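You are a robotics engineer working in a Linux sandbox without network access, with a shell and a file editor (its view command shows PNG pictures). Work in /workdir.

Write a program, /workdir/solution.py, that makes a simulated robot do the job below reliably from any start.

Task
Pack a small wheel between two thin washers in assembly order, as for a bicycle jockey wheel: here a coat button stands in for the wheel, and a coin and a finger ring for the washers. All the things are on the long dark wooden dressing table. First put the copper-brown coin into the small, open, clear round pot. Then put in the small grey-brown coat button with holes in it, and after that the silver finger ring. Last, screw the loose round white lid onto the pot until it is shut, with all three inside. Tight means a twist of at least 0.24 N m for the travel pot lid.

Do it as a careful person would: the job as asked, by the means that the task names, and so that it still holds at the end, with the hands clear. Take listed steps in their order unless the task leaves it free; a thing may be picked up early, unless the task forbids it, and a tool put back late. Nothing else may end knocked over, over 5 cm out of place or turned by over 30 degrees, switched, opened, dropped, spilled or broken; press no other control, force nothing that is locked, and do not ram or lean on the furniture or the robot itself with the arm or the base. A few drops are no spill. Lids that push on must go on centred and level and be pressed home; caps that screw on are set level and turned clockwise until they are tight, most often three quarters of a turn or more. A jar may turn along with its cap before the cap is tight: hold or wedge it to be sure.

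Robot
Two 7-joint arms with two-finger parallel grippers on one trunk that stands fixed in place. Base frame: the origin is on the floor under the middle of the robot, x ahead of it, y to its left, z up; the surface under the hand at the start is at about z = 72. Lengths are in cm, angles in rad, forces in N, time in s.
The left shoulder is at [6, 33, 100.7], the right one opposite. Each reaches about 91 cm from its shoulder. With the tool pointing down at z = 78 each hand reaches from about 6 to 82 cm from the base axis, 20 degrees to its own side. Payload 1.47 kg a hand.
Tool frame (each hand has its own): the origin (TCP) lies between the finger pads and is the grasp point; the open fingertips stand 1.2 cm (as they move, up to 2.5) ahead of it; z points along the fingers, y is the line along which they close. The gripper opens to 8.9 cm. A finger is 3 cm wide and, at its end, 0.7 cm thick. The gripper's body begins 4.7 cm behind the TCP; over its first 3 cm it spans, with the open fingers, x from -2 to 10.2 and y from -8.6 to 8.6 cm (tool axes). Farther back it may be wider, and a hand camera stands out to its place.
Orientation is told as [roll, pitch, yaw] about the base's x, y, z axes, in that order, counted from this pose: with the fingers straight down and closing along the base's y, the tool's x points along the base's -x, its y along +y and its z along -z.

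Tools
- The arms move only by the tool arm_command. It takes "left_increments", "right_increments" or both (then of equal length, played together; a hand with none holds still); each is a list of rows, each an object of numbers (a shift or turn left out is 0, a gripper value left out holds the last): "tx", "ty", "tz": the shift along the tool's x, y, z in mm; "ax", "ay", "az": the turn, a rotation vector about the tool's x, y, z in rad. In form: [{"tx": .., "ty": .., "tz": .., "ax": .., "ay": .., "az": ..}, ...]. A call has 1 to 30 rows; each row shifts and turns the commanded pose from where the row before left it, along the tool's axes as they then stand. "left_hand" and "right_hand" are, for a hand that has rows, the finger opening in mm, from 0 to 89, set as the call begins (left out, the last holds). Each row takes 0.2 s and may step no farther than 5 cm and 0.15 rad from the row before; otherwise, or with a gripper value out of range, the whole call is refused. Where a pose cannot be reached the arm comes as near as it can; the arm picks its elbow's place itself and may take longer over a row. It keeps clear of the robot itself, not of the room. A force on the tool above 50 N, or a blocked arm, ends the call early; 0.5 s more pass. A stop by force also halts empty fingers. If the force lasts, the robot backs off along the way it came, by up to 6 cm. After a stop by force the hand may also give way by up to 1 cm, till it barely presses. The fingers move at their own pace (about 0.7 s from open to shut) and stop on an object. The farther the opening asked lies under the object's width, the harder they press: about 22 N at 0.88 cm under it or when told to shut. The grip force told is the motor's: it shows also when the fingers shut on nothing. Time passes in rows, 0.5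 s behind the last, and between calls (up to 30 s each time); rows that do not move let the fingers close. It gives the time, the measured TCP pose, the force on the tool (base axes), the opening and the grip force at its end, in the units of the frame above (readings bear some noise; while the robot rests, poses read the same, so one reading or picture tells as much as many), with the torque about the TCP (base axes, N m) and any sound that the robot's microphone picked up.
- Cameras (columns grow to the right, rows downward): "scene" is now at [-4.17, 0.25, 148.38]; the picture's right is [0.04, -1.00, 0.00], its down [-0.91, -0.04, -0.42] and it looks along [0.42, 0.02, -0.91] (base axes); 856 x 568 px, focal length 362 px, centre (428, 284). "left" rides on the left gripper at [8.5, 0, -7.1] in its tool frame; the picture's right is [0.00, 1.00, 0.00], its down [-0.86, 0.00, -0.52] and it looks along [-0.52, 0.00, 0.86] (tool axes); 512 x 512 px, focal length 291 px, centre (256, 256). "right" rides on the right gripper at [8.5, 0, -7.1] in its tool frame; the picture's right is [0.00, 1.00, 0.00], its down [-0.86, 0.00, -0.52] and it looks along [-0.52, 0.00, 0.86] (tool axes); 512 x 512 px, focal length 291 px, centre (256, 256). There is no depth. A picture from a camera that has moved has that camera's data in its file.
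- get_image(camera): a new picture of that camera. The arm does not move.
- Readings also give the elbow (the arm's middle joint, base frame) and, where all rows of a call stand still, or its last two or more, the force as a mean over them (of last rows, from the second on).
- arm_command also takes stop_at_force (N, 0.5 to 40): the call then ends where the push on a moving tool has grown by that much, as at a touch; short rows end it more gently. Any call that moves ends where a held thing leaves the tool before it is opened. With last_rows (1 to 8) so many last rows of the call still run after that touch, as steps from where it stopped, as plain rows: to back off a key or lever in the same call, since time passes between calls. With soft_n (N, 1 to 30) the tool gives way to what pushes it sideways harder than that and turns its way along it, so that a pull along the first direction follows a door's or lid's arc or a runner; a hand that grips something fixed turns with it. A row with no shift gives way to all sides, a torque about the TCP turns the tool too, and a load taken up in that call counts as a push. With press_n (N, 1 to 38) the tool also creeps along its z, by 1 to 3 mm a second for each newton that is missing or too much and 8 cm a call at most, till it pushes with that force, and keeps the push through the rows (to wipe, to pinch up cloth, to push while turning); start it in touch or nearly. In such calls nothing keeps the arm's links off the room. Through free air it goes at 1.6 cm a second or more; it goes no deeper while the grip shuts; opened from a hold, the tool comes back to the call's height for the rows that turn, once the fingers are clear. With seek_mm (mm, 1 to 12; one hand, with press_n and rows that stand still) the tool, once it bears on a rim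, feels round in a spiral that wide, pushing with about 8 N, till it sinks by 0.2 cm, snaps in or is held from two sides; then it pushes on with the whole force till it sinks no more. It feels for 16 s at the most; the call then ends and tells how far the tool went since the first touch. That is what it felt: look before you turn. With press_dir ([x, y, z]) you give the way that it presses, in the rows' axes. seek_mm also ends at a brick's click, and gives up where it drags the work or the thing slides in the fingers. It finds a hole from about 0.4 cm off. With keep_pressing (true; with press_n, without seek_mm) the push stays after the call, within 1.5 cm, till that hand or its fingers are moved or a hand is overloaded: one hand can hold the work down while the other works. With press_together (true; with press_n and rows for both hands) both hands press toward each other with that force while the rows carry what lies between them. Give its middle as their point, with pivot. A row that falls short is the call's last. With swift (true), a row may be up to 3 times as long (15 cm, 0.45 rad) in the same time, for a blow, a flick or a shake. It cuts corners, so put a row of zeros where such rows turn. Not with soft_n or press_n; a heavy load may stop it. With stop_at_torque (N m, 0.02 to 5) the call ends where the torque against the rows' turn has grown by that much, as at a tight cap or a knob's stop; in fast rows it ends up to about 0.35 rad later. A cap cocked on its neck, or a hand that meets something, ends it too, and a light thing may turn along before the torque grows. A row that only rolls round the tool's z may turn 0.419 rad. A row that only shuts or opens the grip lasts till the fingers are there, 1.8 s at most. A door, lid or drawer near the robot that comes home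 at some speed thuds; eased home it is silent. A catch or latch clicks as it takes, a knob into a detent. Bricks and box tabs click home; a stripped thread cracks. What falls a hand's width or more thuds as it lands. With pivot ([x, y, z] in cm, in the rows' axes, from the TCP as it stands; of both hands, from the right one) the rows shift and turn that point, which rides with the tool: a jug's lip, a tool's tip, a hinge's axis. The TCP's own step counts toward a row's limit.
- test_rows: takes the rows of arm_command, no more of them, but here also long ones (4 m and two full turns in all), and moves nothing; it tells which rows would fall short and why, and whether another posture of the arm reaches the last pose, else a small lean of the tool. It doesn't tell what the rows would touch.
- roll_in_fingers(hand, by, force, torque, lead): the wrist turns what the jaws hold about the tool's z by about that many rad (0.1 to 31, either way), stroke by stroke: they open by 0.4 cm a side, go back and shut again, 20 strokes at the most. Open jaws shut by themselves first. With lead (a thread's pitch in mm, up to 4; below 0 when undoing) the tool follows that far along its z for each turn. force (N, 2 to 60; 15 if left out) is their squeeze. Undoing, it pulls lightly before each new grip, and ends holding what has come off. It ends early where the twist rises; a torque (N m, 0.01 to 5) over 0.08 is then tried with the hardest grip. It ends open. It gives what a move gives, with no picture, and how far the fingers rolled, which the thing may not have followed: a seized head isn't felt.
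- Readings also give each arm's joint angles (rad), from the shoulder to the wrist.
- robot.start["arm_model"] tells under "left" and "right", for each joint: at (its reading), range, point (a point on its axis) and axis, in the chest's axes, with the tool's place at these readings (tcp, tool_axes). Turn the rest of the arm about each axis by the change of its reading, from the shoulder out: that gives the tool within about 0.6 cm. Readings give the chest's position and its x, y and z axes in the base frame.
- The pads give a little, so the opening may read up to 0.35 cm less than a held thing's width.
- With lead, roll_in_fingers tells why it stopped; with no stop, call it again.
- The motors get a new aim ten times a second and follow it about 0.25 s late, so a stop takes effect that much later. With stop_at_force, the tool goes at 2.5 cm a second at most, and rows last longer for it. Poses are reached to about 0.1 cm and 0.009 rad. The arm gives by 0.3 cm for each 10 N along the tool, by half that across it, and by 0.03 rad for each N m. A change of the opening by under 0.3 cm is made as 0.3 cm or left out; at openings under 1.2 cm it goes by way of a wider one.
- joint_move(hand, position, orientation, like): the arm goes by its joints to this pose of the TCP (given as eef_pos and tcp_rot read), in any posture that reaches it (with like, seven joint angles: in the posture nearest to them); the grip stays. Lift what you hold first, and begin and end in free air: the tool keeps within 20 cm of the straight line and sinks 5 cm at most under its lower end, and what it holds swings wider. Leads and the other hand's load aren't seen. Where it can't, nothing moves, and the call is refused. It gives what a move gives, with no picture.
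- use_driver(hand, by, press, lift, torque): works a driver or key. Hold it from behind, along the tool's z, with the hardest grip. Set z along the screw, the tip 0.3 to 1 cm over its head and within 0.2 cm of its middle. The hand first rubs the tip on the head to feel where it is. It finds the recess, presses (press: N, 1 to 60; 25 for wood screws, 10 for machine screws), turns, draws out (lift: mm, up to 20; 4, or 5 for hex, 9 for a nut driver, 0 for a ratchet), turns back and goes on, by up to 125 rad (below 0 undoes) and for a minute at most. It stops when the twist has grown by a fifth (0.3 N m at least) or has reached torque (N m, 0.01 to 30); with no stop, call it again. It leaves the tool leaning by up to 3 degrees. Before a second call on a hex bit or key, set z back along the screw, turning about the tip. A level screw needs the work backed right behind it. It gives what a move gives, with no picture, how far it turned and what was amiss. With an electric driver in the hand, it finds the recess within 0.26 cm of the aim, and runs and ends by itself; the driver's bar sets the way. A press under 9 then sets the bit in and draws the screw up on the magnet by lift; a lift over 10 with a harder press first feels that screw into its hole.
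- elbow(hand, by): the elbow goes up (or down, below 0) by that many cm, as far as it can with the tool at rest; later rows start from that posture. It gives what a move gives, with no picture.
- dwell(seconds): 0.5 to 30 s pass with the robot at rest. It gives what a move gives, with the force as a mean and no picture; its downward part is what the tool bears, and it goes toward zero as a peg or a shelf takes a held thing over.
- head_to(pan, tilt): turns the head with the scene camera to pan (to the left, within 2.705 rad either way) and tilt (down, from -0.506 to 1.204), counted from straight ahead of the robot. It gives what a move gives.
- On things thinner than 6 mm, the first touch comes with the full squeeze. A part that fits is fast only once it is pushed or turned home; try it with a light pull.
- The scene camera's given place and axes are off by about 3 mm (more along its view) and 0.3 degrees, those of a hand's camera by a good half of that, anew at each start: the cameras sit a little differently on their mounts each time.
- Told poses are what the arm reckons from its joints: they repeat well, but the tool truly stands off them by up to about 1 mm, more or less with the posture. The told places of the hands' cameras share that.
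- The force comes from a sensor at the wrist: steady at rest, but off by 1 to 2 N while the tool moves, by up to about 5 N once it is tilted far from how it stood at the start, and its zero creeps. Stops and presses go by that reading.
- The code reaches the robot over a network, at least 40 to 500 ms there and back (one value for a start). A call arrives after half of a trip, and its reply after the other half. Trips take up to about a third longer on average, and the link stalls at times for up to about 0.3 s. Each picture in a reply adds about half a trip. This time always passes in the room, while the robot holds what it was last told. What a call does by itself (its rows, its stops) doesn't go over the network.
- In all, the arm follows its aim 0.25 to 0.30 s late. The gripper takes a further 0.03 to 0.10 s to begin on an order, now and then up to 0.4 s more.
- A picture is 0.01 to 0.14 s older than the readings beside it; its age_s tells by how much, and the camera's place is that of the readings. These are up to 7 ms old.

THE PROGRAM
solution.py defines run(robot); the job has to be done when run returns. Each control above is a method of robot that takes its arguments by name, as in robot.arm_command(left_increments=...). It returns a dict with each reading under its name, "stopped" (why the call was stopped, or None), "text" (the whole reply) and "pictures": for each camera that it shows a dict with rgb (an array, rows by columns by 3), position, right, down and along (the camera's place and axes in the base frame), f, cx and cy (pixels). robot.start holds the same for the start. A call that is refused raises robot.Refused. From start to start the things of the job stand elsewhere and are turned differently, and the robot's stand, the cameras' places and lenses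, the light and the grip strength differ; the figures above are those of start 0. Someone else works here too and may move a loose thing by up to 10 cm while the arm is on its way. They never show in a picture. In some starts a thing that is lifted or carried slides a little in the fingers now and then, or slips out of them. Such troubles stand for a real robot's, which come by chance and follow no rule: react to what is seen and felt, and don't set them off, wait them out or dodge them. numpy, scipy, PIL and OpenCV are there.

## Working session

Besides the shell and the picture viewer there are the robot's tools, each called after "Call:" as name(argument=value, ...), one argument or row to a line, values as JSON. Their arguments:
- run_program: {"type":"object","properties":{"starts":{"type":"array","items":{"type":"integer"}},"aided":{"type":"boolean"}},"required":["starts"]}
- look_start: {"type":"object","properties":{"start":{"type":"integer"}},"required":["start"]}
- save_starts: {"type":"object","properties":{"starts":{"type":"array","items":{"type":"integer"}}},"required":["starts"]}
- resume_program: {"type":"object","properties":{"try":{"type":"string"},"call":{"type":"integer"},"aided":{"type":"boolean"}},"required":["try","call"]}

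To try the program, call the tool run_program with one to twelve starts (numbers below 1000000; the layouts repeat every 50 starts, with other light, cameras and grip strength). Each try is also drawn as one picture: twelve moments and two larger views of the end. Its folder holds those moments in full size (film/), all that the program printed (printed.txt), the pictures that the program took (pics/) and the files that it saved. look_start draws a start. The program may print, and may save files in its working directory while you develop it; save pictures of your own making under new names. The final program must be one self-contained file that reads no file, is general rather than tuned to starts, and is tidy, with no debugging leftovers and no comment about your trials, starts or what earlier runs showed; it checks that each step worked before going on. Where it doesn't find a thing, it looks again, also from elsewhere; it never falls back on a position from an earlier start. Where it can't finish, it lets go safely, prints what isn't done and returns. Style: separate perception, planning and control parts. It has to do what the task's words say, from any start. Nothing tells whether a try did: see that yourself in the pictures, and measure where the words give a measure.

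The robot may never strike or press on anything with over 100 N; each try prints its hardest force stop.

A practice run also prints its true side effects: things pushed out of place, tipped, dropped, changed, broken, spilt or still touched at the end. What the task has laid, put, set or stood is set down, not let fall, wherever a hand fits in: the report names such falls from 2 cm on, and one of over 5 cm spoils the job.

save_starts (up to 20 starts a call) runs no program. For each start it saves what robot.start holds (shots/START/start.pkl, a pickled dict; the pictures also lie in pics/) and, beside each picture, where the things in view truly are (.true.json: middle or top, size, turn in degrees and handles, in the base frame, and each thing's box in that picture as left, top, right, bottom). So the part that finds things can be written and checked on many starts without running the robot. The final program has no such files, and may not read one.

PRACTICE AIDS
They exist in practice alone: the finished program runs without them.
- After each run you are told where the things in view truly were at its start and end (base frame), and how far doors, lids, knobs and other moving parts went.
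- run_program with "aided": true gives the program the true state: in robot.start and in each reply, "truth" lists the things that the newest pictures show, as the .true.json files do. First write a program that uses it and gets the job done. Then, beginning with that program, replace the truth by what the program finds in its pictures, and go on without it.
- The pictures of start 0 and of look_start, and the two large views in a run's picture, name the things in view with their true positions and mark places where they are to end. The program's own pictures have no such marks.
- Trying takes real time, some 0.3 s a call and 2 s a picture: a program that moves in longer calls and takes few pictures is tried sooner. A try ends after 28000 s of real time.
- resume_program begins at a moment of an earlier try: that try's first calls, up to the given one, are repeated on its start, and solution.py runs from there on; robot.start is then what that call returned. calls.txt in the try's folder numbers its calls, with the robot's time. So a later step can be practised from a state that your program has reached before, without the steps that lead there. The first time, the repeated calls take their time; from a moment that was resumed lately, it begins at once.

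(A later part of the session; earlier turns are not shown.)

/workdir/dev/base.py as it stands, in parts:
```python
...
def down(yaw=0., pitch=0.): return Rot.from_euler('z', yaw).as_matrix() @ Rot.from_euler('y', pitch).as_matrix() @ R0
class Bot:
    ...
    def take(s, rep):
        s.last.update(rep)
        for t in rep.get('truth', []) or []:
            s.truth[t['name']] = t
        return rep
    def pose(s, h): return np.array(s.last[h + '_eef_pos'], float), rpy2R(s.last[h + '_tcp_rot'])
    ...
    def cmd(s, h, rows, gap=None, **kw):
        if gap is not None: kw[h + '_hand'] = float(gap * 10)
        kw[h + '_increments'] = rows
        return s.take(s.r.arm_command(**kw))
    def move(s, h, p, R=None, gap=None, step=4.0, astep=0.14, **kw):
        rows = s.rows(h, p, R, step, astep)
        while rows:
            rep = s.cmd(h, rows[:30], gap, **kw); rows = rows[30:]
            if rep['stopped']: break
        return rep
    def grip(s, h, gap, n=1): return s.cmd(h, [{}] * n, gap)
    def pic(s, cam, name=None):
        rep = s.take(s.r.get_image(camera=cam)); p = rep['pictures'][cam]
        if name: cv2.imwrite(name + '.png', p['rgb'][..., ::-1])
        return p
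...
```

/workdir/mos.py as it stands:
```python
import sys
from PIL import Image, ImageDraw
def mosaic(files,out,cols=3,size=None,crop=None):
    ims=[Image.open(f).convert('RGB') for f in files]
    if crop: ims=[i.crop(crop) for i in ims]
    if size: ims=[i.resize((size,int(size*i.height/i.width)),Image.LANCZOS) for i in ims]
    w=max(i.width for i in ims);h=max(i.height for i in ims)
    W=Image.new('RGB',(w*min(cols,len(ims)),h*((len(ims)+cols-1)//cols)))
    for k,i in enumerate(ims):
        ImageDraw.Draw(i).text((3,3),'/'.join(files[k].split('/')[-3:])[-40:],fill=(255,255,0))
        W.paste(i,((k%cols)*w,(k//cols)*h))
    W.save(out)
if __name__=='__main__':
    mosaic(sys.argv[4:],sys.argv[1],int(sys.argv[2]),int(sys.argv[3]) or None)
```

Call:
run_program(
  starts=[9,18],
  aided=true,
)

```text
start 9: the program ran to its end; ended at 53 s after 33 calls; force stops 0; side effects: none; picture: runs/013_start9/film.png
truly, at the start (base frame, cm): coin middle [52.0, 18.0, 72.1], turned -90.0 degrees; travel pot middle [53.4, 4.6, 75.1], turned 143.0 degrees; coat button middle [48.3, -5.1, 72.2], turned -164.0 degrees; finger ring middle [52.0, -17.0, 72.1], turned -90.0 degrees; travel pot lid middle [60.0, -8.0, 72.7], turned -90.0 degrees; toner cap middle [73.8, -21.6, 84.4], turned -40.0 degrees; coral lip tint cap middle [75.0, -13.7, 80.4], turned -78.0 degrees; toner bottle middle [73.8, -21.6, 79.0], turned -40.0 degrees; sun cream tube middle [76.2, -18.1, 77.9], turned 105.0 degrees; eye cream jar lid middle [75.6, -26.3, 76.2], turned -90.0 degrees; coral lip tint middle [75.0, -13.7, 75.8], turned -78.0 degrees; violet perfume cap middle [79.0, -21.3, 78.8], turned -40.0 degrees; hair dryer middle [85.8, 29.3, 75.4], turned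 90.0 degrees; eye cream jar middle [75.6, -26.3, 74.5], turned -90.0 degrees; serum cap middle [80.7, -14.3, 81.0], turned -160.0 degrees; sun cream tube cap middle [76.2, -18.1, 73.3], turned 105.0 degrees
truly, at the end (base frame, cm): coin middle [52.0, 18.0, 72.1], turned -90.0 degrees; travel pot middle [53.5, 4.7, 75.1], turned 67.0 degrees; coat button middle [48.3, -5.1, 72.2], turned -164.0 degrees; travel pot lid middle [53.5, 4.7, 77.8], turned -51.0 degrees; powder brush middle [72.3, 3.3, 73.2], turned -32.0 degrees; coral lip tint cap middle [75.0, -13.7, 80.4], turned -78.0 degrees; hair brush middle [78.5, 3.0, 73.2], turned -86.0 degrees; top chest drawer middle [61.2, 8.9, 58.8], slid to 0.0 (shut 0.0, open 32.8); coral lip tint middle [75.0, -13.7, 75.8], turned -78.0 degrees; serum cap middle [80.7, -14.3, 81.0], turned -160.0 degrees; serum bottle middle [80.7, -14.3, 77.2], turned -160.0 degrees; sun cream tube cap middle [76.2, -18.1, 73.3], turned 105.0 degrees; hair mist bottle cap middle [87.4, -12.4, 83.1], turned -90.0 degrees; hair dryer middle [85.8, 29.3, 75.4], turned 90.0 degrees; hair mist bottle middle [87.4, -12.4, 77.3], turned -90.0 degrees; hair dryer switch middle [87.6, 24.0, 76.9], slid to -0.0 (shut 0.0, open 1.4)
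truly, parts that move: top chest drawer slides from 0 (shut) to 328 (open) mm: 0 at the start, 0 to 0 on the way, 0 at the end; hair dryer switch slides from 0 (shut) to 14 (open) mm: -0 at the start, -0 to -0 on the way, -0 at the end
ne []
turn 0 [53.55, 4.81, 80.12] 0.099 F [-0.7, -1.0, 10.5] M [-0.08, 0.03, 0.04] 4.73 27.8 pot [53.6, 4.8, 75.1] 138.0 0 lid [53.6, 4.8, 78.1] -113.0 0 [77.3, 78.8] None []
turn 1 [53.64, 4.8, 80.1] -0.302 F [0.9, -0.9, 11.3] M [-0.18, 0.07, 0.04] 4.73 28.0 pot [53.6, 4.8, 75.1] 135.0 0 lid [53.6, 4.8, 78.1] -136.0 0 [77.3, 78.8] None []
turn 2 [53.65, 4.76, 80.08] -0.7 F [0.7, -0.9, 11.5] M [-0.2, 0.06, 0.02] 4.73 28.0 pot [53.7, 4.8, 75.1] 134.0 0 lid [53.7, 4.8, 78.0] -159.0 0 [77.3, 78.8] None []
turn 3 [53.62, 4.75, 80.06] -1.105 F [0.3, -1.8, 11.8] M [-0.16, 0.23, 0.04] 4.73 28.0 pot [53.7, 4.8, 75.1] 133.0 0 lid [53.6, 4.8, 78.0] 178.0 0 [77.2, 78.8] None []
turn 4 [53.63, 4.73, 80.03] -1.499 F [0.0, -2.0, 12.0] M [-0.11, 0.22, 0.04] 4.73 27.3 pot [53.7, 4.8, 75.1] 132.0 0 lid [53.7, 4.8, 78.0] 155.0 0 [77.2, 78.8] None []
turn 5 [53.63, 4.73, 79.99] -1.901 F [0.3, -2.2, 11.4] M [0.01, 0.11, 0.04] 4.73 27.8 pot [53.7, 4.8, 75.1] 131.0 0 lid [53.7, 4.8, 78.0] 132.0 0 [77.2, 78.7] None []
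turn 6 [53.6, 4.79, 79.96] -2.304 F [-1.6, -1.7, 11.5] M [0.09, 0.07, 0.04] 4.73 28.1 pot [53.7, 4.9, 75.1] 128.0 0 lid [53.7, 4.9, 77.9] 109.0 0 [77.2, 78.7] None []
turn 7 [53.69, 4.87, 79.94] -2.702 F [0.7, 0.7, 10.9] M [0.04, -0.01, 0.04] 4.73 27.7 pot [53.8, 4.9, 75.1] 122.0 0 lid [53.8, 4.9, 77.9] 86.0 0 [77.2, 78.7] None []
turn 8 [53.69, 4.86, 79.92] -3.105 F [1.4, 0.8, 10.6] M [0.02, 0.02, 0.02] 4.73 27.9 pot [53.8, 4.9, 75.1] 121.0 0 lid [53.8, 4.9, 77.9] 63.0 0 [77.1, 78.7] None []
turn 9 [53.69, 4.81, 79.94] 2.78 F [1.5, -0.2, 12.2] M [-0.16, 0.04, 0.03] 4.73 28.0 pot [53.8, 4.9, 75.1] 119.0 1 lid [53.8, 4.8, 77.9] 41.0 1 [77.1, 78.7] None []
turn 10 [53.7, 4.77, 79.93] 2.382 F [2.0, -0.3, 10.5] M [-0.13, 0.01, 0.02] 4.73 27.4 pot [53.8, 4.8, 75.1] 118.0 1 lid [53.8, 4.8, 77.9] 18.0 1 [77.1, 78.7] None []
turn 11 [53.81, 4.72, 79.89] 1.976 F [1.9, -1.6, 12.1] M [-0.15, 0.12, 0.05] 4.73 28.4 pot [53.9, 4.7, 75.1] 111.0 1 lid [53.9, 4.7, 77.8] -6.0 1 [77.1, 78.6] None []
turn 12 [53.67, 4.55, 79.87] 1.576 F [-1.6, -4.8, 13.1] M [-0.16, 0.34, 0.09] 4.73 27.0 pot [53.7, 4.5, 75.1] 89.0 0 lid [53.7, 4.5, 77.8] -28.0 1 [77.1, 78.6] None []
turn 13 [53.49, 4.71, 79.88] 1.18 F [-2.6, -2.7, 11.8] M [0.02, 0.25, 0.05] 4.73 28.3 pot [53.5, 4.7, 75.1] 67.0 0 lid [53.5, 4.7, 77.8] -51.0 0 [77.1, 78.6] None []
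end [53.23, 4.48, 88.58] 1.18 F [0.4, -0.4, -0.8] M [0.05, 0.07, 0.01] 6.0 0.0 pot [53.5, 4.7, 75.1] 67.0 0 lid [53.5, 4.7, 77.8] -51.0 0 [77.1, 78.6] None []

start 18: the program ran to its end; ended at 51 s after 32 calls; force stops 0; side effects: none; picture: runs/013_start18/film.png
truly, at the start (base frame, cm): coin middle [52.0, 18.0, 72.1], turned -90.0 degrees; travel pot middle [47.3, 1.3, 75.1], turned -176.0 degrees; coat button middle [48.9, -6.1, 72.2], turned -104.0 degrees; finger ring middle [51.0, -18.3, 72.1], turned 139.0 degrees; toner cap middle [73.8, -21.6, 84.4], turned -40.0 degrees; travel pot lid middle [60.0, -8.0, 72.7], turned -90.0 degrees; toner bottle middle [73.8, -21.6, 79.0], turned -40.0 degrees; coral lip tint cap middle [75.0, -13.7, 80.4], turned -78.0 degrees; sun cream tube middle [76.2, -18.1, 77.9], turned 105.0 degrees; eye cream jar lid middle [75.6, -26.3, 76.2], turned -90.0 degrees; coral lip tint middle [75.0, -13.7, 75.8], turned -78.0 degrees; violet perfume cap middle [79.0, -21.3, 78.8], turned -40.0 degrees
truly, at the end (base frame, cm): coin middle [52.0, 18.0, 72.1], turned -90.0 degrees; travel pot middle [48.0, 1.8, 75.1], turned 113.0 degrees; coat button middle [48.9, -6.1, 72.2], turned -104.0 degrees; finger ring middle [51.0, -18.3, 72.1], turned 139.0 degrees; travel pot lid middle [48.0, 1.8, 77.8], turned -48.0 degrees; powder brush middle [72.3, 3.3, 73.2], turned -32.0 degrees; coral lip tint cap middle [75.0, -13.7, 80.4], turned -78.0 degrees; top chest drawer middle [61.2, 8.9, 58.8], slid to 0.0 (shut 0.0, open 32.8); coral lip tint middle [75.0, -13.7, 75.8], turned -78.0 degrees; hair brush middle [78.5, 3.0, 73.2], turned -86.0 degrees; toner cap middle [73.8, -21.6, 84.4],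 turned -40.0 degrees; sun cream tube middle [76.2, -18.1, 77.9], turned 105.0 degrees; toner bottle middle [73.8, -21.6, 79.0], turned -40.0 degrees; sun cream tube cap middle [76.2, -18.1, 73.3], turned 105.0 degrees; violet perfume cap middle [79.0, -21.3, 78.8], turned -40.0 degrees; violet perfume middle [79.0, -21.3, 75.9], turned -40.0 degrees
truly, parts that move: top chest drawer slides from 0 (shut) to 328 (open) mm: 0 at the start, 0 to 0 on the way, 0 at the end
66, 79.98] 0.101 F [-4.7, -5.0, 30.0] M [-0.27, 0.15, 0.02] 4.72 28.0 pot [47.5, 1.6, 75.1] 172.0 0 lid [47.5, 1.6, 78.1] -113.0 0 [77.3, 78.8] None []
turn 1 [47.43, 1.67, 79.94] -0.291 F [-4.5, -4.7, 30.0] M [-0.32, 0.19, 0.03] 4.72 27.6 pot [47.5, 1.7, 75.1] 171.0 0 lid [47.5, 1.7, 78.1] -135.0 0 [77.3, 78.8] None []
turn 2 [47.44, 1.67, 79.9] -0.694 F [-4.5, -4.4, 28.4] M [-0.28, 0.17, 0.05] 4.72 28.1 pot [47.6, 1.7, 75.1] 171.0 0 lid [47.6, 1.7, 78.0] -159.0 0 [77.3, 78.8] None []
turn 3 [47.45, 1.67, 79.86] -1.091 F [-5.5, -5.3, 30.6] M [-0.16, 0.23, 0.04] 4.72 27.8 pot [47.6, 1.7, 75.1] 170.0 0 lid [47.6, 1.7, 78.0] 179.0 0 [77.2, 78.8] None []
turn 4 [47.44, 1.67, 79.81] -1.499 F [-5.9, -6.0, 31.1] M [-0.08, 0.23, 0.06] 4.72 27.7 pot [47.6, 1.8, 75.1] 169.0 0 lid [47.6, 1.8, 78.0] 155.0 0 [77.2, 78.7] None []
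turn 5 [47.41, 1.7, 79.77] -1.892 F [-6.6, -5.6, 30.4] M [-0.05, 0.23, 0.03] 4.72 28.2 pot [47.6, 1.8, 75.1] 169.0 0 lid [47.6, 1.8, 78.0] 133.0 0 [77.2, 78.7] None []
turn 6 [47.41, 1.78, 79.77] -2.288 F [-6.6, -3.3, 29.4] M [-0.03, 0.07, 0.02] 4.72 28.3 pot [47.7, 1.9, 75.1] 168.0 0 lid [47.7, 1.9, 77.9] 110.0 0 [77.2, 78.7] None []
turn 7 [47.41, 1.84, 79.72] -2.691 F [-6.4, -1.7, 29.2] M [-0.14, -0.02, 0.02] 4.72 28.4 pot [47.7, 1.9, 75.1] 167.0 0 lid [47.7, 1.9, 77.9] 87.0 0 [77.1, 78.7] None []
turn 8 [47.43, 1.92, 79.67] -3.089 F [-5.9, -1.3, 28.4] M [-0.07, 0.0, 0.02] 4.72 27.3 pot [47.7, 1.9, 75.1] 166.0 0 lid [47.7, 1.9, 77.9] 64.0 0 [77.1, 78.6] None []
turn 9 [47.46, 1.97, 79.63] 2.791 F [-3.9, 0.2, 29.1] M [-0.07, 0.06, 0.03] 4.72 28.0 pot [47.8, 1.9, 75.1] 165.0 0 lid [47.8, 1.9, 77.9] 41.0 0 [77.1, 78.6] None []
turn 10 [47.51, 2.0, 79.58] 2.389 F [-3.8, 0.0, 29.4] M [-0.06, 0.09, 0.03] 4.72 27.9 pot [47.8, 1.9, 75.1] 165.0 0 lid [47.8, 1.9, 77.8] 18.0 0 [77.1, 78.6] None []
turn 11 [47.72, 1.95, 79.55] 1.995 F [-1.7, -0.3, 30.6] M [-0.01, 0.13, 0.16] 4.72 28.0 pot [48.0, 1.9, 75.1] 156.0 0 lid [48.0, 1.9, 77.8] -5.0 0 [77.1, 78.6] None []
turn 12 [47.83, 1.83, 79.54] 1.593 F [-0.3, -1.9, 31.0] M [-0.11, 0.14, 0.18] 4.72 27.6 pot [48.0, 1.8, 75.1] 134.0 0 lid [48.0, 1.8, 77.8] -28.0 0 [77.1, 78.6] None []
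turn 13 [47.83, 1.83, 79.52] 1.241 F [0.4, 0.8, 27.4] M [-0.1, -0.09, 0.13] 4.72 28.0 pot [48.0, 1.8, 75.1] 114.0 0 lid [48.0, 1.8, 77.8] -48.0 0 [77.1, 78.6] None []
end [46.96, 0.83, 87.6] 1.229 F [0.4, -0.3, -0.1] M [0.03, 0.05, -0.01] 5.99 0.1 pot [48.0, 1.8, 75.1] 113.0 0 lid [48.0, 1.8, 77.8] -48.0 0 [77.1, 78.6] None []
```

```bash
cd /workdir; for D in $(ls -d runs/* | tail -2); do echo $D; cat $D/printed.txt | head -12; done | cut -c1-330
```

```text
runs/013_start18
grip [59.97, -8.04, 74.83] 0.499 F [0.2, -0.2, 0.2] M [0.02, 0.02, 0.0] 4.72 28.5 pot [47.3, 1.3, 75.1] -176.0 0 lid [60.1, -8.2, 72.8] -90.0 0 [72.0, 73.5] None []
over [47.32, 1.26, 81.36] 0.499 F [0.1, -0.2, -0.1] M [0.02, 0.01, 0.0] 4.72 27.5 pot [47.3, 1.3, 75.1] -176.0 0 lid [47.4, 1.2, 79.3] -90.0 1 [78.5, 80.0] None []
touch [47.34, 1.3, 81.07] 0.499 F [0.1, -0.3, 0.4] M [0.03, 0.02, 0.0] 4.72 28.4 pot [47.3, 1.3, 75.1] -176.0 0 lid [47.5, 1.2, 79.0] -90.0 1 [78.2, 79.7] stopped in row 6 (right hand): the force on the tool changed by as much as was asked; the commanded pose now lies on the row's line, as far along as the tool got ["stopped in 
press [47.44, 1.42, 80.0] 0.499 F [-3.0, -6.8, 23.5] M [-0.16, 0.12, 0.0] 4.72 27.8 pot [47.5, 1.3, 75.1] 179.0 1 lid [47.6, 1.3, 78.1] -90.0 1 [77.3, 78.9] None []
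turn 0 [47.41, 1.66, 79.98] 0.101 F [-4.7, -5.0, 30.0] M [-0.27, 0.15, 0.02] 4.72 28.0 pot [47.5, 1.6, 75.1] 172.0 0 lid [47.5, 1.6, 78.1] -113.0 0 [77.3, 78.8] None []
turn 1 [47.43, 1.67, 79.94] -0.291 F [-4.5, -4.7, 30.0] M [-0.32, 0.19, 0.03] 4.72 27.6 pot [47.5, 1.7, 75.1] 171.0 0 lid [47.5, 1.7, 78.1] -135.0 0 [77.3, 78.8] None []
turn 2 [47.44, 1.67, 79.9] -0.694 F [-4.5, -4.4, 28.4] M [-0.28, 0.17, 0.05] 4.72 28.1 pot [47.6, 1.7, 75.1] 171.0 0 lid [47.6, 1.7, 78.0] -159.0 0 [77.3, 78.8] None []
turn 3 [47.45, 1.67, 79.86] -1.091 F [-5.5, -5.3, 30.6] M [-0.16, 0.23, 0.04] 4.72 27.8 pot [47.6, 1.7, 75.1] 170.0 0 lid [47.6, 1.7, 78.0] 179.0 0 [77.2, 78.8] None []
turn 4 [47.44, 1.67, 79.81] -1.499 F [-5.9, -6.0, 31.1] M [-0.08, 0.23, 0.06] 4.72 27.7 pot [47.6, 1.8, 75.1] 169.0 0 lid [47.6, 1.8, 78.0] 155.0 0 [77.2, 78.7] None []
turn 5 [47.41, 1.7, 79.77] -1.892 F [-6.6, -5.6, 30.4] M [-0.05, 0.23, 0.03] 4.72 28.2 pot [47.6, 1.8, 75.1] 169.0 0 lid [47.6, 1.8, 78.0] 133.0 0 [77.2, 78.7] None []
turn 6 [47.41, 1.78, 79.77] -2.288 F [-6.6, -3.3, 29.4] M [-0.03, 0.07, 0.02] 4.72 28.3 pot [47.7, 1.9, 75.1] 168.0 0 lid [47.7, 1.9, 77.9] 110.0 0 [77.2, 78.7] None []
turn 7 [47.41, 1.84, 79.72] -2.691 F [-6.4, -1.7, 29.2] M [-0.14, -0.02, 0.02] 4.72 28.4 pot [47.7, 1.9, 75.1] 167.0 0 lid [47.7, 1.9, 77.9] 87.0 0 [77.1, 78.7] None []
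runs/013_start9
grip [59.97, -7.98, 74.79] 0.501 F [0.0, -0.1, 0.1] M [0.01, -0.01, 0.0] 4.73 27.5 pot [53.4, 4.6, 75.1] 143.0 0 lid [60.0, -8.0, 72.8] -90.0 0 [72.0, 73.5] None []
over [53.39, 4.61, 81.36] 0.501 F [0.3, -0.4, -0.1] M [0.07, 0.04, 0.0] 4.73 28.1 pot [53.4, 4.6, 75.1] 143.0 0 lid [53.4, 4.6, 79.3] -90.0 0 [78.6, 80.1] None []
touch [53.44, 4.6, 80.13] 0.492 F [0.3, -0.4, 0.4] M [0.05, 0.01, 0.0] 4.73 27.4 pot [53.4, 4.6, 75.1] 142.0 0 lid [53.4, 4.6, 78.1] -91.0 0 [77.3, 78.9] stopped in row 17 (right hand): the force on the tool changed by as much as was asked; the commanded pose now lies on the row's line, as far along as the tool got ["stopped in 
press [53.52, 4.69, 80.12] 0.492 F [-2.5, -3.3, 11.8] M [-0.02, 0.18, 0.01] 4.73 28.5 pot [53.5, 4.7, 75.1] 143.0 0 lid [53.5, 4.7, 78.1] -91.0 0 [77.3, 78.8] None []
turn 0 [53.55, 4.81, 80.12] 0.099 F [-0.7, -1.0, 10.5] M [-0.08, 0.03, 0.04] 4.73 27.8 pot [53.6, 4.8, 75.1] 138.0 0 lid [53.6, 4.8, 78.1] -113.0 0 [77.3, 78.8] None []
turn 1 [53.64, 4.8, 80.1] -0.302 F [0.9, -0.9, 11.3] M [-0.18, 0.07, 0.04] 4.73 28.0 pot [53.6, 4.8, 75.1] 135.0 0 lid [53.6, 4.8, 78.1] -136.0 0 [77.3, 78.8] None []
turn 2 [53.65, 4.76, 80.08] -0.7 F [0.7, -0.9, 11.5] M [-0.2, 0.06, 0.02] 4.73 28.0 pot [53.7, 4.8, 75.1] 134.0 0 lid [53.7, 4.8, 78.0] -159.0 0 [77.3, 78.8] None []
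turn 3 [53.62, 4.75, 80.06] -1.105 F [0.3, -1.8, 11.8] M [-0.16, 0.23, 0.04] 4.73 28.0 pot [53.7, 4.8, 75.1] 133.0 0 lid [53.6, 4.8, 78.0] 178.0 0 [77.2, 78.8] None []
turn 4 [53.63, 4.73, 80.03] -1.499 F [0.0, -2.0, 12.0] M [-0.11, 0.22, 0.04] 4.73 27.3 pot [53.7, 4.8, 75.1] 132.0 0 lid [53.7, 4.8, 78.0] 155.0 0 [77.2, 78.8] None []
turn 5 [53.63, 4.73, 79.99] -1.901 F [0.3, -2.2, 11.4] M [0.01, 0.11, 0.04] 4.73 27.8 pot [53.7, 4.8, 75.1] 131.0 0 lid [53.7, 4.8, 78.0] 132.0 0 [77.2, 78.7] None []
turn 6 [53.6, 4.79, 79.96] -2.304 F [-1.6, -1.7, 11.5] M [0.09, 0.07, 0.04] 4.73 28.1 pot [53.7, 4.9, 75.1] 128.0 0 lid [53.7, 4.9, 77.9] 109.0 0 [77.2, 78.7] None []
turn 7 [53.69, 4.87, 79.94] -2.702 F [0.7, 0.7, 10.9] M [0.04, -0.01, 0.04] 4.73 27.7 pot [53.8, 4.9, 75.1] 122.0 0 lid [53.8, 4.9, 77.9] 86.0 0 [77.2, 78.7] None []
```

```bash
cd /workdir
cat > dev/e10.py <<'E'
def run(robot):
    b = Bot(robot); L = b.last; h = 'right'
    pot = np.array(b.truth['travel pot']['centre']); lid = np.array(b.truth['travel pot lid']['centre'])
    hy = 0.0 if pot[1] > 2 else -np.pi / 2
    def settle(h, p, R):
        for i in range(3):
            if np.linalg.norm(b.pose(h)[0] - p) < 0.08: break
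            b.move(h, p, R)
    def tr():
        a, c = b.truth['travel pot'], b.truth['travel pot lid']
        return f"pot {a['centre']} {a['yaw']} {a['tilt']} lid {c['centre']} {c['yaw']} {c['tilt']}"
    def show(tag, h='right'): print(tag, L[h + '_eef_pos'], L[h + '_tcp_rot'], 'F', L[h + '_contact_force'], 'M', L[h + '_moment'][2], L['left_moment'][2], L[h + '_finger_gap'], tr(), L['stopped'])
    # holder
    p = 0.7; RH = down(hy, -p); fw = np.array([np.cos(hy), np.sin(hy), 0])
    U = np.array([pot[0], pot[1], 72.3 + 3 * np.sin(p)]) + fw * 0.5
    H = U - RH @ [-1.5, 0, 2.3]
    b.move('left', [40, 20, 100], down(0))
    if hy:
        for y in (2, 4, 4.71): b.move('left', [45, 15, 100], down(y))
    b.move('left', H - fw * 6 + [0, 0, 10], RH, gap=6.5); show('pre', 'left')
    b.move('left', H - fw * 6 + [0, 0, 0.5], RH); b.pic('left', 'hold_pre'); b.move('left', H, RH); settle('left', H, RH); show('at', 'left')
    b.grip('left', 0); show('held', 'left'); print(L['left_joint angles'], L['left_elbow'], L["left joints allow a turn about the tool's z of"])
    b.pic('left', 'hold')
    face = -np.pi + hy
    p = np.array([lid[0], lid[1], 72.45 + 2.33])
    b.move(h, [45, -22, 100], down(-1.5), gap=6); b.move(h, [50, -18, 95], down(-3))
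    R = down(face + 0.3)
    b.move(h, p + [0, 0, 10], R); b.move(h, p, R); settle(h, p, R); show('at lid')
    b.grip(h, 0); show('grip')
    b.move(h, p + [0, 0, 8], R, step=2)
    pot = np.array(b.truth['travel pot']['centre'])
    q = np.array([pot[0], pot[1], 78.6 + 0.45 + 2.33])
    b.move(h, q + [0, 0, 1], R, step=2); show('near'); b.move(h, q, R); settle(h, q, R); b.pic(h, 'over'); b.pic('left', 'over_l'); show('over')
    b.move(h, q - [0, 0, 2.5], R, step=0.1, stop_at_force=4); show('touch'); b.pic('scene', 'scene')
    for s in (1, -1):
        print(robot.test_rows(right_increments=[{'az': s * 0.1}] * 25)['text'][:600])
    b.cmd(h, [{}] * 3, press_n=8); show('press')
    for k in range(9):
        b.cmd(h, [{'az': 0.1}] * 7, press_n=6, stop_at_torque=0.4); show(f'turn {k}')
        if L['stopped']: break
        b.grip(h, 5.25); b.cmd(h, [{'az': -0.1}] * 7); show('back'); b.grip(h, 0)
    b.take(robot.dwell(seconds=0.5)); show('dwell')
    b.pic('left', 'end')
    b.grip(h, 5.3); b.move(h, q + [0, 0, 8], None); b.grip('left', 6.5); b.move('left', H - fw * 6 + [0, 0, 3], RH); show('end')
E
cat dev/base.py dev/e10.py > solution.py
```

```text
(no output)
```

Call:
run_program(
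  starts=[9,18],
  aided=true,
)

```text
start 9: the program ran to its end; ended at 106 s after 59 calls; force stops 0; side effects: none; picture: runs/014_start9/film.png
truly, at the start (base frame, cm): coin middle [52.0, 18.0, 72.1], turned -90.0 degrees; travel pot middle [53.4, 4.6, 75.1], turned 143.0 degrees; coat button middle [48.3, -5.1, 72.2], turned -164.0 degrees; finger ring middle [52.0, -17.0, 72.1], turned -90.0 degrees; travel pot lid middle [60.0, -8.0, 72.7], turned -90.0 degrees; toner cap middle [73.8, -21.6, 84.4], turned -40.0 degrees; coral lip tint cap middle [75.0, -13.7, 80.4], turned -78.0 degrees; toner bottle middle [73.8, -21.6, 79.0], turned -40.0 degrees; sun cream tube middle [76.2, -18.1, 77.9], turned 105.0 degrees; eye cream jar lid middle [75.6, -26.3, 76.2], turned -90.0 degrees; coral lip tint middle [75.0, -13.7, 75.8], turned -78.0 degrees; violet perfume cap middle [79.0, -21.3, 78.8], turned -40.0 degrees; hair dryer middle [85.8, 29.3, 75.4], turned 90.0 degrees; eye cream jar middle [75.6, -26.3, 74.5], turned -90.0 degrees; serum cap middle [80.7, -14.3, 81.0], turned -160.0 degrees; sun cream tube cap middle [76.2, -18.1, 73.3], turned 105.0 degrees
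truly, at the end (base frame, cm): coin middle [52.0, 18.0, 72.1], turned -90.0 degrees; travel pot middle [53.2, 4.6, 75.1], turned 136.0 degrees; coat button middle [48.3, -5.1, 72.2], turned -164.0 degrees; travel pot lid middle [53.2, 4.6, 77.8], turned 7.0 degrees; powder brush middle [72.3, 3.3, 73.2], turned -32.0 degrees; top chest drawer middle [61.2, 8.9, 58.8], slid to 0.0 (shut 0.0, open 32.8); coral lip tint cap middle [75.0, -13.7, 80.4], turned -78.0 degrees; hair brush middle [78.5, 3.0, 73.2], turned -86.0 degrees; coral lip tint middle [75.0, -13.7, 75.8], turned -78.0 degrees; toner cap middle [73.8, -21.6, 84.4], turned -40.0 degrees; serum cap middle [80.7, -14.3, 81.0], turned -160.0 degrees; sun cream tube middle [76.2, -18.1, 77.9], turned 105.0 degrees; toner bottle middle [73.8, -21.6, 79.0], turned -40.0 degrees; serum bottle middle [80.7, -14.3, 77.2], turned -160.0 degrees; sun cream tube cap middle [76.2, -18.1, 73.3], turned 105.0 degrees; violet perfume cap middle [79.0, -21.3, 78.8], turned -40.0 degrees
truly, parts that move: top chest drawer slides from 0 (shut) to 328 (open) mm: 0 at the start, 0 to 0 on the way, 0 at the end; middle chest drawer slides from 0 (shut) to 328 (open) mm: 0 at the start, 0 to 0 on the way, 0 at the end
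3.42, 4.66, 80.15] [0.003, 0.003, -2.836] F [-3.2, -2.5, 9.9] M 0.01 -0.03 4.67 pot [53.4, 4.6, 75.1] 142.0 0 lid [53.4, 4.6, 78.1] -90.0 0 None
turn 0 [53.41, 4.58, 80.11] [0.0, 0.002, 2.744] F [-0.4, -1.7, 4.8] M 0.05 -0.04 4.67 pot [53.4, 4.6, 75.1] 142.0 0 lid [53.4, 4.6, 78.1] -130.0 0 None
back [53.33, 4.54, 79.79] [-0.002, 0.002, -2.834] F [0.6, -0.3, -0.1] M 0.01 -0.07 5.29 pot [53.4, 4.6, 75.1] 142.0 0 lid [53.4, 4.6, 78.1] -130.0 0 None
turn 1 [53.39, 4.63, 79.75] [-0.002, 0.003, 2.749] F [-0.8, -0.2, 4.1] M 0.04 -0.05 4.67 pot [53.4, 4.6, 75.1] 141.0 0 lid [53.4, 4.6, 78.0] -170.0 0 None
back [53.55, 4.62, 79.5] [0.0, 0.005, -2.84] F [3.2, 0.6, 0.0] M -0.1 0.04 5.2 pot [53.2, 4.5, 75.1] 142.0 0 lid [53.2, 4.5, 78.0] -170.0 0 None
turn 2 [53.61, 4.48, 79.53] [-0.004, 0.005, 2.753] F [2.4, -2.9, 5.6] M 0.05 -0.05 4.67 pot [53.3, 4.7, 75.1] 141.0 0 lid [53.3, 4.7, 78.0] 152.0 0 None
back [53.59, 4.57, 79.31] [-0.004, 0.005, -2.841] F [2.3, 1.3, 2.0] M -0.1 0.02 5.32 pot [53.2, 4.5, 75.1] 140.0 0 lid [53.2, 4.5, 78.0] 150.0 0 None
turn 3 [53.65, 4.47, 79.32] [-0.003, 0.004, 2.749] F [1.9, -1.0, 5.7] M 0.05 -0.1 4.67 pot [53.3, 4.6, 75.1] 139.0 0 lid [53.3, 4.6, 77.9] 111.0 0 None
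back [53.61, 4.6, 79.18] [-0.004, 0.003, -2.845] F [4.9, 2.3, 2.6] M -0.18 0.07 5.32 pot [53.3, 4.5, 75.1] 139.0 0 lid [53.3, 4.5, 77.9] 114.0 0 None
turn 4 [53.65, 4.5, 79.24] [-0.004, 0.006, 2.745] F [4.1, -0.4, 4.5] M 0.05 -0.12 4.67 pot [53.3, 4.7, 75.1] 138.0 0 lid [53.3, 4.7, 77.9] 74.0 0 None
back [53.64, 4.71, 79.04] [-0.002, 0.004, -2.845] F [5.6, 3.3, 2.0] M -0.22 0.1 5.32 pot [53.2, 4.4, 75.1] 138.0 1 lid [53.3, 4.5, 77.9] 76.0 1 None
turn 5 [53.71, 4.47, 79.07] [-0.005, 0.005, 2.745] F [4.7, -1.6, 5.7] M 0.07 -0.06 4.67 pot [53.3, 4.7, 75.1] 137.0 0 lid [53.3, 4.7, 77.9] 37.0 1 None
back [53.62, 4.7, 78.98] [-0.004, 0.003, -2.843] F [5.3, 3.3, 2.8] M -0.22 0.09 5.32 pot [53.2, 4.4, 75.1] 137.0 1 lid [53.2, 4.4, 77.9] 39.0 1 None
turn 6 [53.72, 4.52, 79.0] [-0.007, 0.002, 2.85] F [2.1, 1.7, -0.5] M -0.27 0.19 4.64 pot [53.2, 4.7, 75.1] 137.0 1 lid [53.2, 4.7, 77.8] 7.0 1 stopped in row 7 (right hand): the torque grew by the amount asked; the commanded pose is now the measured one
dwell [53.71, 4.51, 79.0] [-0.007, 0.0, 2.85] F [0.8, 1.5, -0.5] M -0.29 0.2 4.64 pot [53.2, 4.7, 75.1] 136.0 1 lid [53.2, 4.7, 77.8] 7.0 1 None
end [53.42, 4.56, 89.42] [-0.007, 0.0, 2.857] F [0.4, 0.2, -0.3] M 0.0 0.0 5.32 pot [53.2, 4.6, 75.1] 136.0 0 lid [53.2, 4.6, 77.8] 7.0 0 None

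start 18: the program ran to its end; ended at 99 s after 56 calls; force stops 0; side effects: none; picture: runs/014_start18/film.png
truly, at the start (base frame, cm): coin middle [52.0, 18.0, 72.1], turned -90.0 degrees; travel pot middle [47.3, 1.3, 75.1], turned -176.0 degrees; coat button middle [48.9, -6.1, 72.2], turned -104.0 degrees; finger ring middle [51.0, -18.3, 72.1], turned 139.0 degrees; toner cap middle [73.8, -21.6, 84.4], turned -40.0 degrees; travel pot lid middle [60.0, -8.0, 72.7], turned -90.0 degrees; toner bottle middle [73.8, -21.6, 79.0], turned -40.0 degrees; coral lip tint cap middle [75.0, -13.7, 80.4], turned -78.0 degrees; sun cream tube middle [76.2, -18.1, 77.9], turned 105.0 degrees; eye cream jar lid middle [75.6, -26.3, 76.2], turned -90.0 degrees; coral lip tint middle [75.0, -13.7, 75.8], turned -78.0 degrees; violet perfume cap middle [79.0, -21.3, 78.8], turned -40.0 degrees
truly, at the end (base frame, cm): travel pot middle [46.8, 1.1, 75.1], turned -175.0 degrees; coat button middle [48.9, -6.1, 72.2], turned -104.0 degrees; top chest drawer middle [61.2, 8.9, 58.8], slid to 0.0 (shut 0.0, open 32.8); hair brush middle [78.5, 3.0, 73.2], turned -86.0 degrees; coral lip tint middle [75.0, -13.7, 75.8], turned -78.0 degrees; toner cap middle [73.8, -21.6, 84.4], turned -40.0 degrees; toner bottle middle [73.8, -21.6, 79.0], turned -40.0 degrees; hair dryer middle [85.8, 29.3, 75.4], turned 90.0 degrees; middle chest drawer middle [60.9, 8.9, 39.9], slid to 0.0 (shut 0.0, open 32.8)
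truly, parts that move: top chest drawer slides from 0 (shut) to 328 (open) mm: 0 at the start, 0 to 0 on the way, 0 at the end; middle chest drawer slides from 0 (shut) to 328 (open) mm: 0 at the start, 0 to 0 on the way, 0 at the end
.4, 1.2, 79.4] -90.0 0 None
touch [47.34, 1.24, 80.97] [0.0, 0.002, 1.866] F [0.1, -0.1, 0.6] M 0.0 -0.13 4.67 pot [47.3, 1.3, 75.1] -175.0 0 lid [47.4, 1.2, 79.0] -91.0 0 stopped in row 8 (right hand): the force on the tool changed by as much as was asked; the commanded pose now lies on the row's line, as far along as the tool got
right hand would fall short: row 20, 21, 22, 23, 24, 25 (row 20: joint 7 at its end (1 is at the shoulder); short by 0.0 cm and 0.105 rad; another posture of the arm reaches the last pose)
every row is in reach
press [47.38, 1.27, 80.96] [0.005, 0.0, 1.866] F [-2.9, -2.4, 9.0] M 0.01 -0.12 4.67 pot [47.3, 1.3, 75.1] -175.0 0 lid [47.5, 1.2, 78.9] -91.0 0 None
turn 0 [47.42, 1.26, 80.96] [-0.002, -0.002, 1.173] F [-0.4, -1.5, 5.9] M 0.02 -0.15 4.67 pot [47.3, 1.3, 75.1] -175.0 0 lid [47.5, 1.2, 79.0] -130.0 0 None
back [47.31, 1.26, 80.61] [-0.003, 0.002, 1.868] F [0.1, -0.2, -0.2] M 0.0 -0.15 5.21 pot [47.3, 1.3, 75.1] -175.0 0 lid [47.6, 1.3, 78.3] -129.0 18 None
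turn 1 [47.61, 1.32, 82.18] [-0.005, -0.004, 1.173] F [-0.2, -1.4, 9.8] M 0.08 -0.2 0.89 pot [47.4, 1.5, 75.1] -175.0 0 lid [48.8, 0.9, 78.2] -157.0 42 None
back [47.28, 1.3, 81.55] [0.0, 0.002, 1.869] F [0.2, -0.1, 0.0] M 0.0 -0.13 5.24 pot [47.3, 1.3, 75.1] -175.0 0 lid [65.3, -21.1, 74.4] 136.0 90 None
turn 2 [47.31, 1.26, 79.69] [0.002, 0.002, 1.166] F [0.2, -0.1, -0.1] M -0.01 -0.14 0.0 pot [47.3, 1.3, 75.1] -175.0 0 lid [65.3, -21.1, 74.4] 136.0 90 None
back [47.38, 1.31, 79.85] [0.002, -0.007, 1.869] F [0.2, 1.4, 2.6] M -0.04 -0.12 5.4 pot [47.3, 1.2, 75.1] -175.0 0 lid [65.3, -21.1, 74.4] 136.0 90 None
turn 3 [48.43, 1.44, 80.69] [-0.021, -0.021, 1.171] F [3.2, -1.5, 6.3] M 0.04 -0.18 0.0 pot [46.6, 1.0, 75.1] -176.0 0 lid [65.3, -21.1, 74.4] 136.0 90 None
back [48.08, 1.66, 80.53] [-0.017, -0.01, 1.873] F [-0.5, 2.3, 3.8] M -0.07 -0.12 5.32 pot [46.7, 0.9, 75.1] -176.0 1 lid [65.3, -21.1, 74.4] 136.0 90 None
turn 4 [48.16, 1.43, 80.67] [-0.026, -0.011, 1.805] F [-0.1, 0.0, 0.8] M 0.0 -0.16 0.0 pot [46.7, 1.1, 75.1] -176.0 0 lid [65.3, -21.1, 74.4] 136.0 90 stopped in row 3 (right hand): the held thing left the tool; the commanded pose is now the measured one
dwell [48.18, 1.48, 80.68] [-0.028, -0.01, 1.805] F [0.3, 0.0, 0.2] M 0.0 -0.16 0.0 pot [46.8, 1.1, 75.1] -176.0 0 lid [65.3, -21.1, 74.4] 136.0 90 None
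end [47.3, 1.33, 89.38] [-0.028, -0.01, 1.805] F [0.1, 0.0, -0.1] M -0.01 -0.15 5.29 pot [46.8, 1.1, 75.1] -175.0 0 lid [65.3, -21.1, 74.4] 136.0 90 None
```

```bash
cd /workdir; for D in $(ls -d runs/* | tail -2); do echo $D; cat $D/printed.txt | head -17; done | cut -c1-420; cd runs; python3 ../mos.py /tmp/m.png 3 520 $(for D in $(ls -d * | tail -2); do echo $D/scene.png $D/over.png $D/over_l.png; done)
```

```text
runs/014_start18
pre [47.32, 9.41, 85.08] [0.005, -0.7, -1.574] F [1.8, -0.7, 0.5] M -0.17 -0.17 6.48 pot [47.3, 1.3, 75.1] -176.0 0 lid [60.0, -8.0, 72.7] -90.0 0 None
at [47.32, 3.46, 75.01] [-0.002, -0.7, -1.567] F [1.4, -0.4, 0.2] M -0.14 -0.14 6.48 pot [47.3, 1.3, 75.1] -176.0 0 lid [60.0, -8.0, 72.7] -90.0 0 None
held [47.29, 3.45, 74.93] [0.009, -0.698, -1.575] F [1.3, -0.4, 0.3] M -0.15 -0.15 4.89 pot [47.3, 1.3, 75.1] -175.0 0 lid [60.0, -8.0, 72.7] -90.0 0 None
[0.33, 0.469, 0.143, 2.213, 1.384, 0.562, 0.763] [22.69, 26.49, 124.48] [3.84, -2.269]
at lid [59.97, -7.96, 74.75] [0.002, -0.004, 1.874] F [0.0, -0.1, 0.1] M -0.01 -0.14 5.99 pot [47.3, 1.3, 75.1] -175.0 0 lid [60.0, -8.0, 72.7] -90.0 0 None
grip [59.95, -7.92, 74.78] [0.004, 0.004, 1.874] F [0.0, 0.1, -0.1] M -0.01 -0.14 4.67 pot [47.3, 1.3, 75.1] -175.0 0 lid [60.0, -8.0, 72.8] -90.0 0 None
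near [47.31, 1.37, 82.33] [0.0, 0.002, 1.865] F [0.1, 0.2, -0.3] M -0.01 -0.14 4.67 pot [47.3, 1.3, 75.1] -175.0 0 lid [47.4, 1.3, 80.3] -91.0 0 None
over [47.33, 1.26, 81.43] [0.0, 0.004, 1.874] F [0.1, -0.3, -0.4] M 0.0 -0.15 4.67 pot [47.3, 1.3, 75.1] -175.0 0 lid [47.4, 1.2, 79.4] -90.0 0 None
touch [47.34, 1.24, 80.97] [0.0, 0.002, 1.866] F [0.1, -0.1, 0.6] M 0.0 -0.13 4.67 pot [47.3, 1.3, 75.1] -175.0 0 lid [47.4, 1.2, 79.0] -91.0 0 stopped in row 8 (right hand): the force on the tool changed by as much as was asked; the commanded pose now lies on the row's line, as far along as the tool got
right hand would fall short: row 20, 21, 22, 23, 24, 25 (row 20: joint 7 at its end (1 is at the shoulder); short by 0.0 cm and 0.105 rad; another posture of the arm reaches the last pose)
every row is in reach
press [47.38, 1.27, 80.96] [0.005, 0.0, 1.866] F [-2.9, -2.4, 9.0] M 0.01 -0.12 4.67 pot [47.3, 1.3, 75.1] -175.0 0 lid [47.5, 1.2, 78.9] -91.0 0 None
turn 0 [47.42, 1.26, 80.96] [-0.002, -0.002, 1.173] F [-0.4, -1.5, 5.9] M 0.02 -0.15 4.67 pot [47.3, 1.3, 75.1] -175.0 0 lid [47.5, 1.2, 79.0] -130.0 0 None
back [47.31, 1.26, 80.61] [-0.003, 0.002, 1.868] F [0.1, -0.2, -0.2] M 0.0 -0.15 5.21 pot [47.3, 1.3, 75.1] -175.0 0 lid [47.6, 1.3, 78.3] -129.0 18 None
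turn 1 [47.61, 1.32, 82.18] [-0.005, -0.004, 1.173] F [-0.2, -1.4, 9.8] M 0.08 -0.2 0.89 pot [47.4, 1.5, 75.1] -175.0 0 lid [48.8, 0.9, 78.2] -157.0 42 None
back [47.28, 1.3, 81.55] [0.0, 0.002, 1.869] F [0.2, -0.1, 0.0] M 0.0 -0.13 5.24 pot [47.3, 1.3, 75.1] -175.0 0 lid [65.3, -21.1, 74.4] 136.0 90 None
turn 2 [47.31, 1.26, 79.69] [0.002, 0.002, 1.166] F [0.2, -0.1, -0.1] M -0.01 -0.14 0.0 pot [47.3, 1.3, 75.1] -175.0 0 lid [65.3, -21.1, 74.4] 136.0 90 None
runs/014_start9
pre [45.28, 4.56, 85.04] [0.004, -0.695, 0.0] F [-0.6, 0.2, 0.6] M -0.04 -0.04 6.48 pot [53.4, 4.6, 75.1] 143.0 0 lid [60.0, -8.0, 72.7] -90.0 0 None
at [51.25, 4.55, 75.05] [-0.003, -0.695, 0.003] F [-0.7, 0.0, 1.5] M -0.01 -0.01 6.48 pot [53.4, 4.6, 75.1] 143.0 0 lid [60.0, -8.0, 72.7] -90.0 0 None
held [51.27, 4.56, 75.12] [-0.004, -0.696, 0.004] F [-0.3, -0.1, 0.7] M 0.0 0.0 4.85 pot [53.4, 4.6, 75.1] 143.0 0 lid [60.0, -8.0, 72.7] -90.0 0 None
[1.208, 0.599, -0.658, 2.131, -1.874, 0.098, -0.55] [16.1, 15.5, 122.59] [3.84, -3.84]
at lid [60.0, -7.97, 74.75] [0.0, 0.004, -2.843] F [0.4, -0.1, 0.2] M 0.01 -0.06 6.0 pot [53.4, 4.6, 75.1] 143.0 0 lid [60.0, -8.0, 72.7] -90.0 0 None
grip [60.05, -7.92, 74.79] [0.007, 0.002, -2.845] F [0.1, -0.1, 2.6] M -0.01 -0.03 4.67 pot [53.4, 4.6, 75.1] 143.0 0 lid [60.0, -7.9, 72.8] -90.0 0 None
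near [53.38, 4.56, 82.39] [-0.005, -0.002, -2.836] F [0.4, -0.4, -0.1] M 0.01 -0.07 4.67 pot [53.4, 4.6, 75.1] 143.0 0 lid [53.3, 4.6, 80.3] -90.0 1 None
over [53.38, 4.53, 81.4] [-0.002, 0.004, -2.845] F [0.4, -0.2, -0.4] M 0.0 -0.05 4.67 pot [53.4, 4.6, 75.1] 143.0 0 lid [53.3, 4.5, 79.4] -90.0 1 None
touch [53.39, 4.62, 80.16] [0.002, 0.002, -2.836] F [0.4, 0.1, 0.2] M 0.0 -0.05 4.67 pot [53.4, 4.6, 75.1] 142.0 0 lid [53.4, 4.6, 78.1] -90.0 0 stopped in row 17 (right hand): the force on the tool changed by as much as was asked; the commanded pose now lies on the row's line, as far along as the tool got
right hand would fall short: row 25 (row 25: the arm would meet the other arm; short by 0.0 cm and 0.07 rad; another posture of the arm reaches the last pose)
every row is in reach
press [53.42, 4.66, 80.15] [0.003, 0.003, -2.836] F [-3.2, -2.5, 9.9] M 0.01 -0.03 4.67 pot [53.4, 4.6, 75.1] 142.0 0 lid [53.4, 4.6, 78.1] -90.0 0 None
turn 0 [53.41, 4.58, 80.11] [0.0, 0.002, 2.744] F [-0.4, -1.7, 4.8] M 0.05 -0.04 4.67 pot [53.4, 4.6, 75.1] 142.0 0 lid [53.4, 4.6, 78.1] -130.0 0 None
back [53.33, 4.54, 79.79] [-0.002, 0.002, -2.834] F [0.6, -0.3, -0.1] M 0.01 -0.07 5.29 pot [53.4, 4.6, 75.1] 142.0 0 lid [53.4, 4.6, 78.1] -130.0 0 None
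turn 1 [53.39, 4.63, 79.75] [-0.002, 0.003, 2.749] F [-0.8, -0.2, 4.1] M 0.04 -0.05 4.67 pot [53.4, 4.6, 75.1] 141.0 0 lid [53.4, 4.6, 78.0] -170.0 0 None
back [53.55, 4.62, 79.5] [0.0, 0.005, -2.84] F [3.2, 0.6, 0.0] M -0.1 0.04 5.2 pot [53.2, 4.5, 75.1] 142.0 0 lid [53.2, 4.5, 78.0] -170.0 0 None
turn 2 [53.61, 4.48, 79.53] [-0.004, 0.005, 2.753] F [2.4, -2.9, 5.6] M 0.05 -0.05 4.67 pot [53.3, 4.7, 75.1] 141.0 0 lid [53.3, 4.7, 78.0] 152.0 0 None
```

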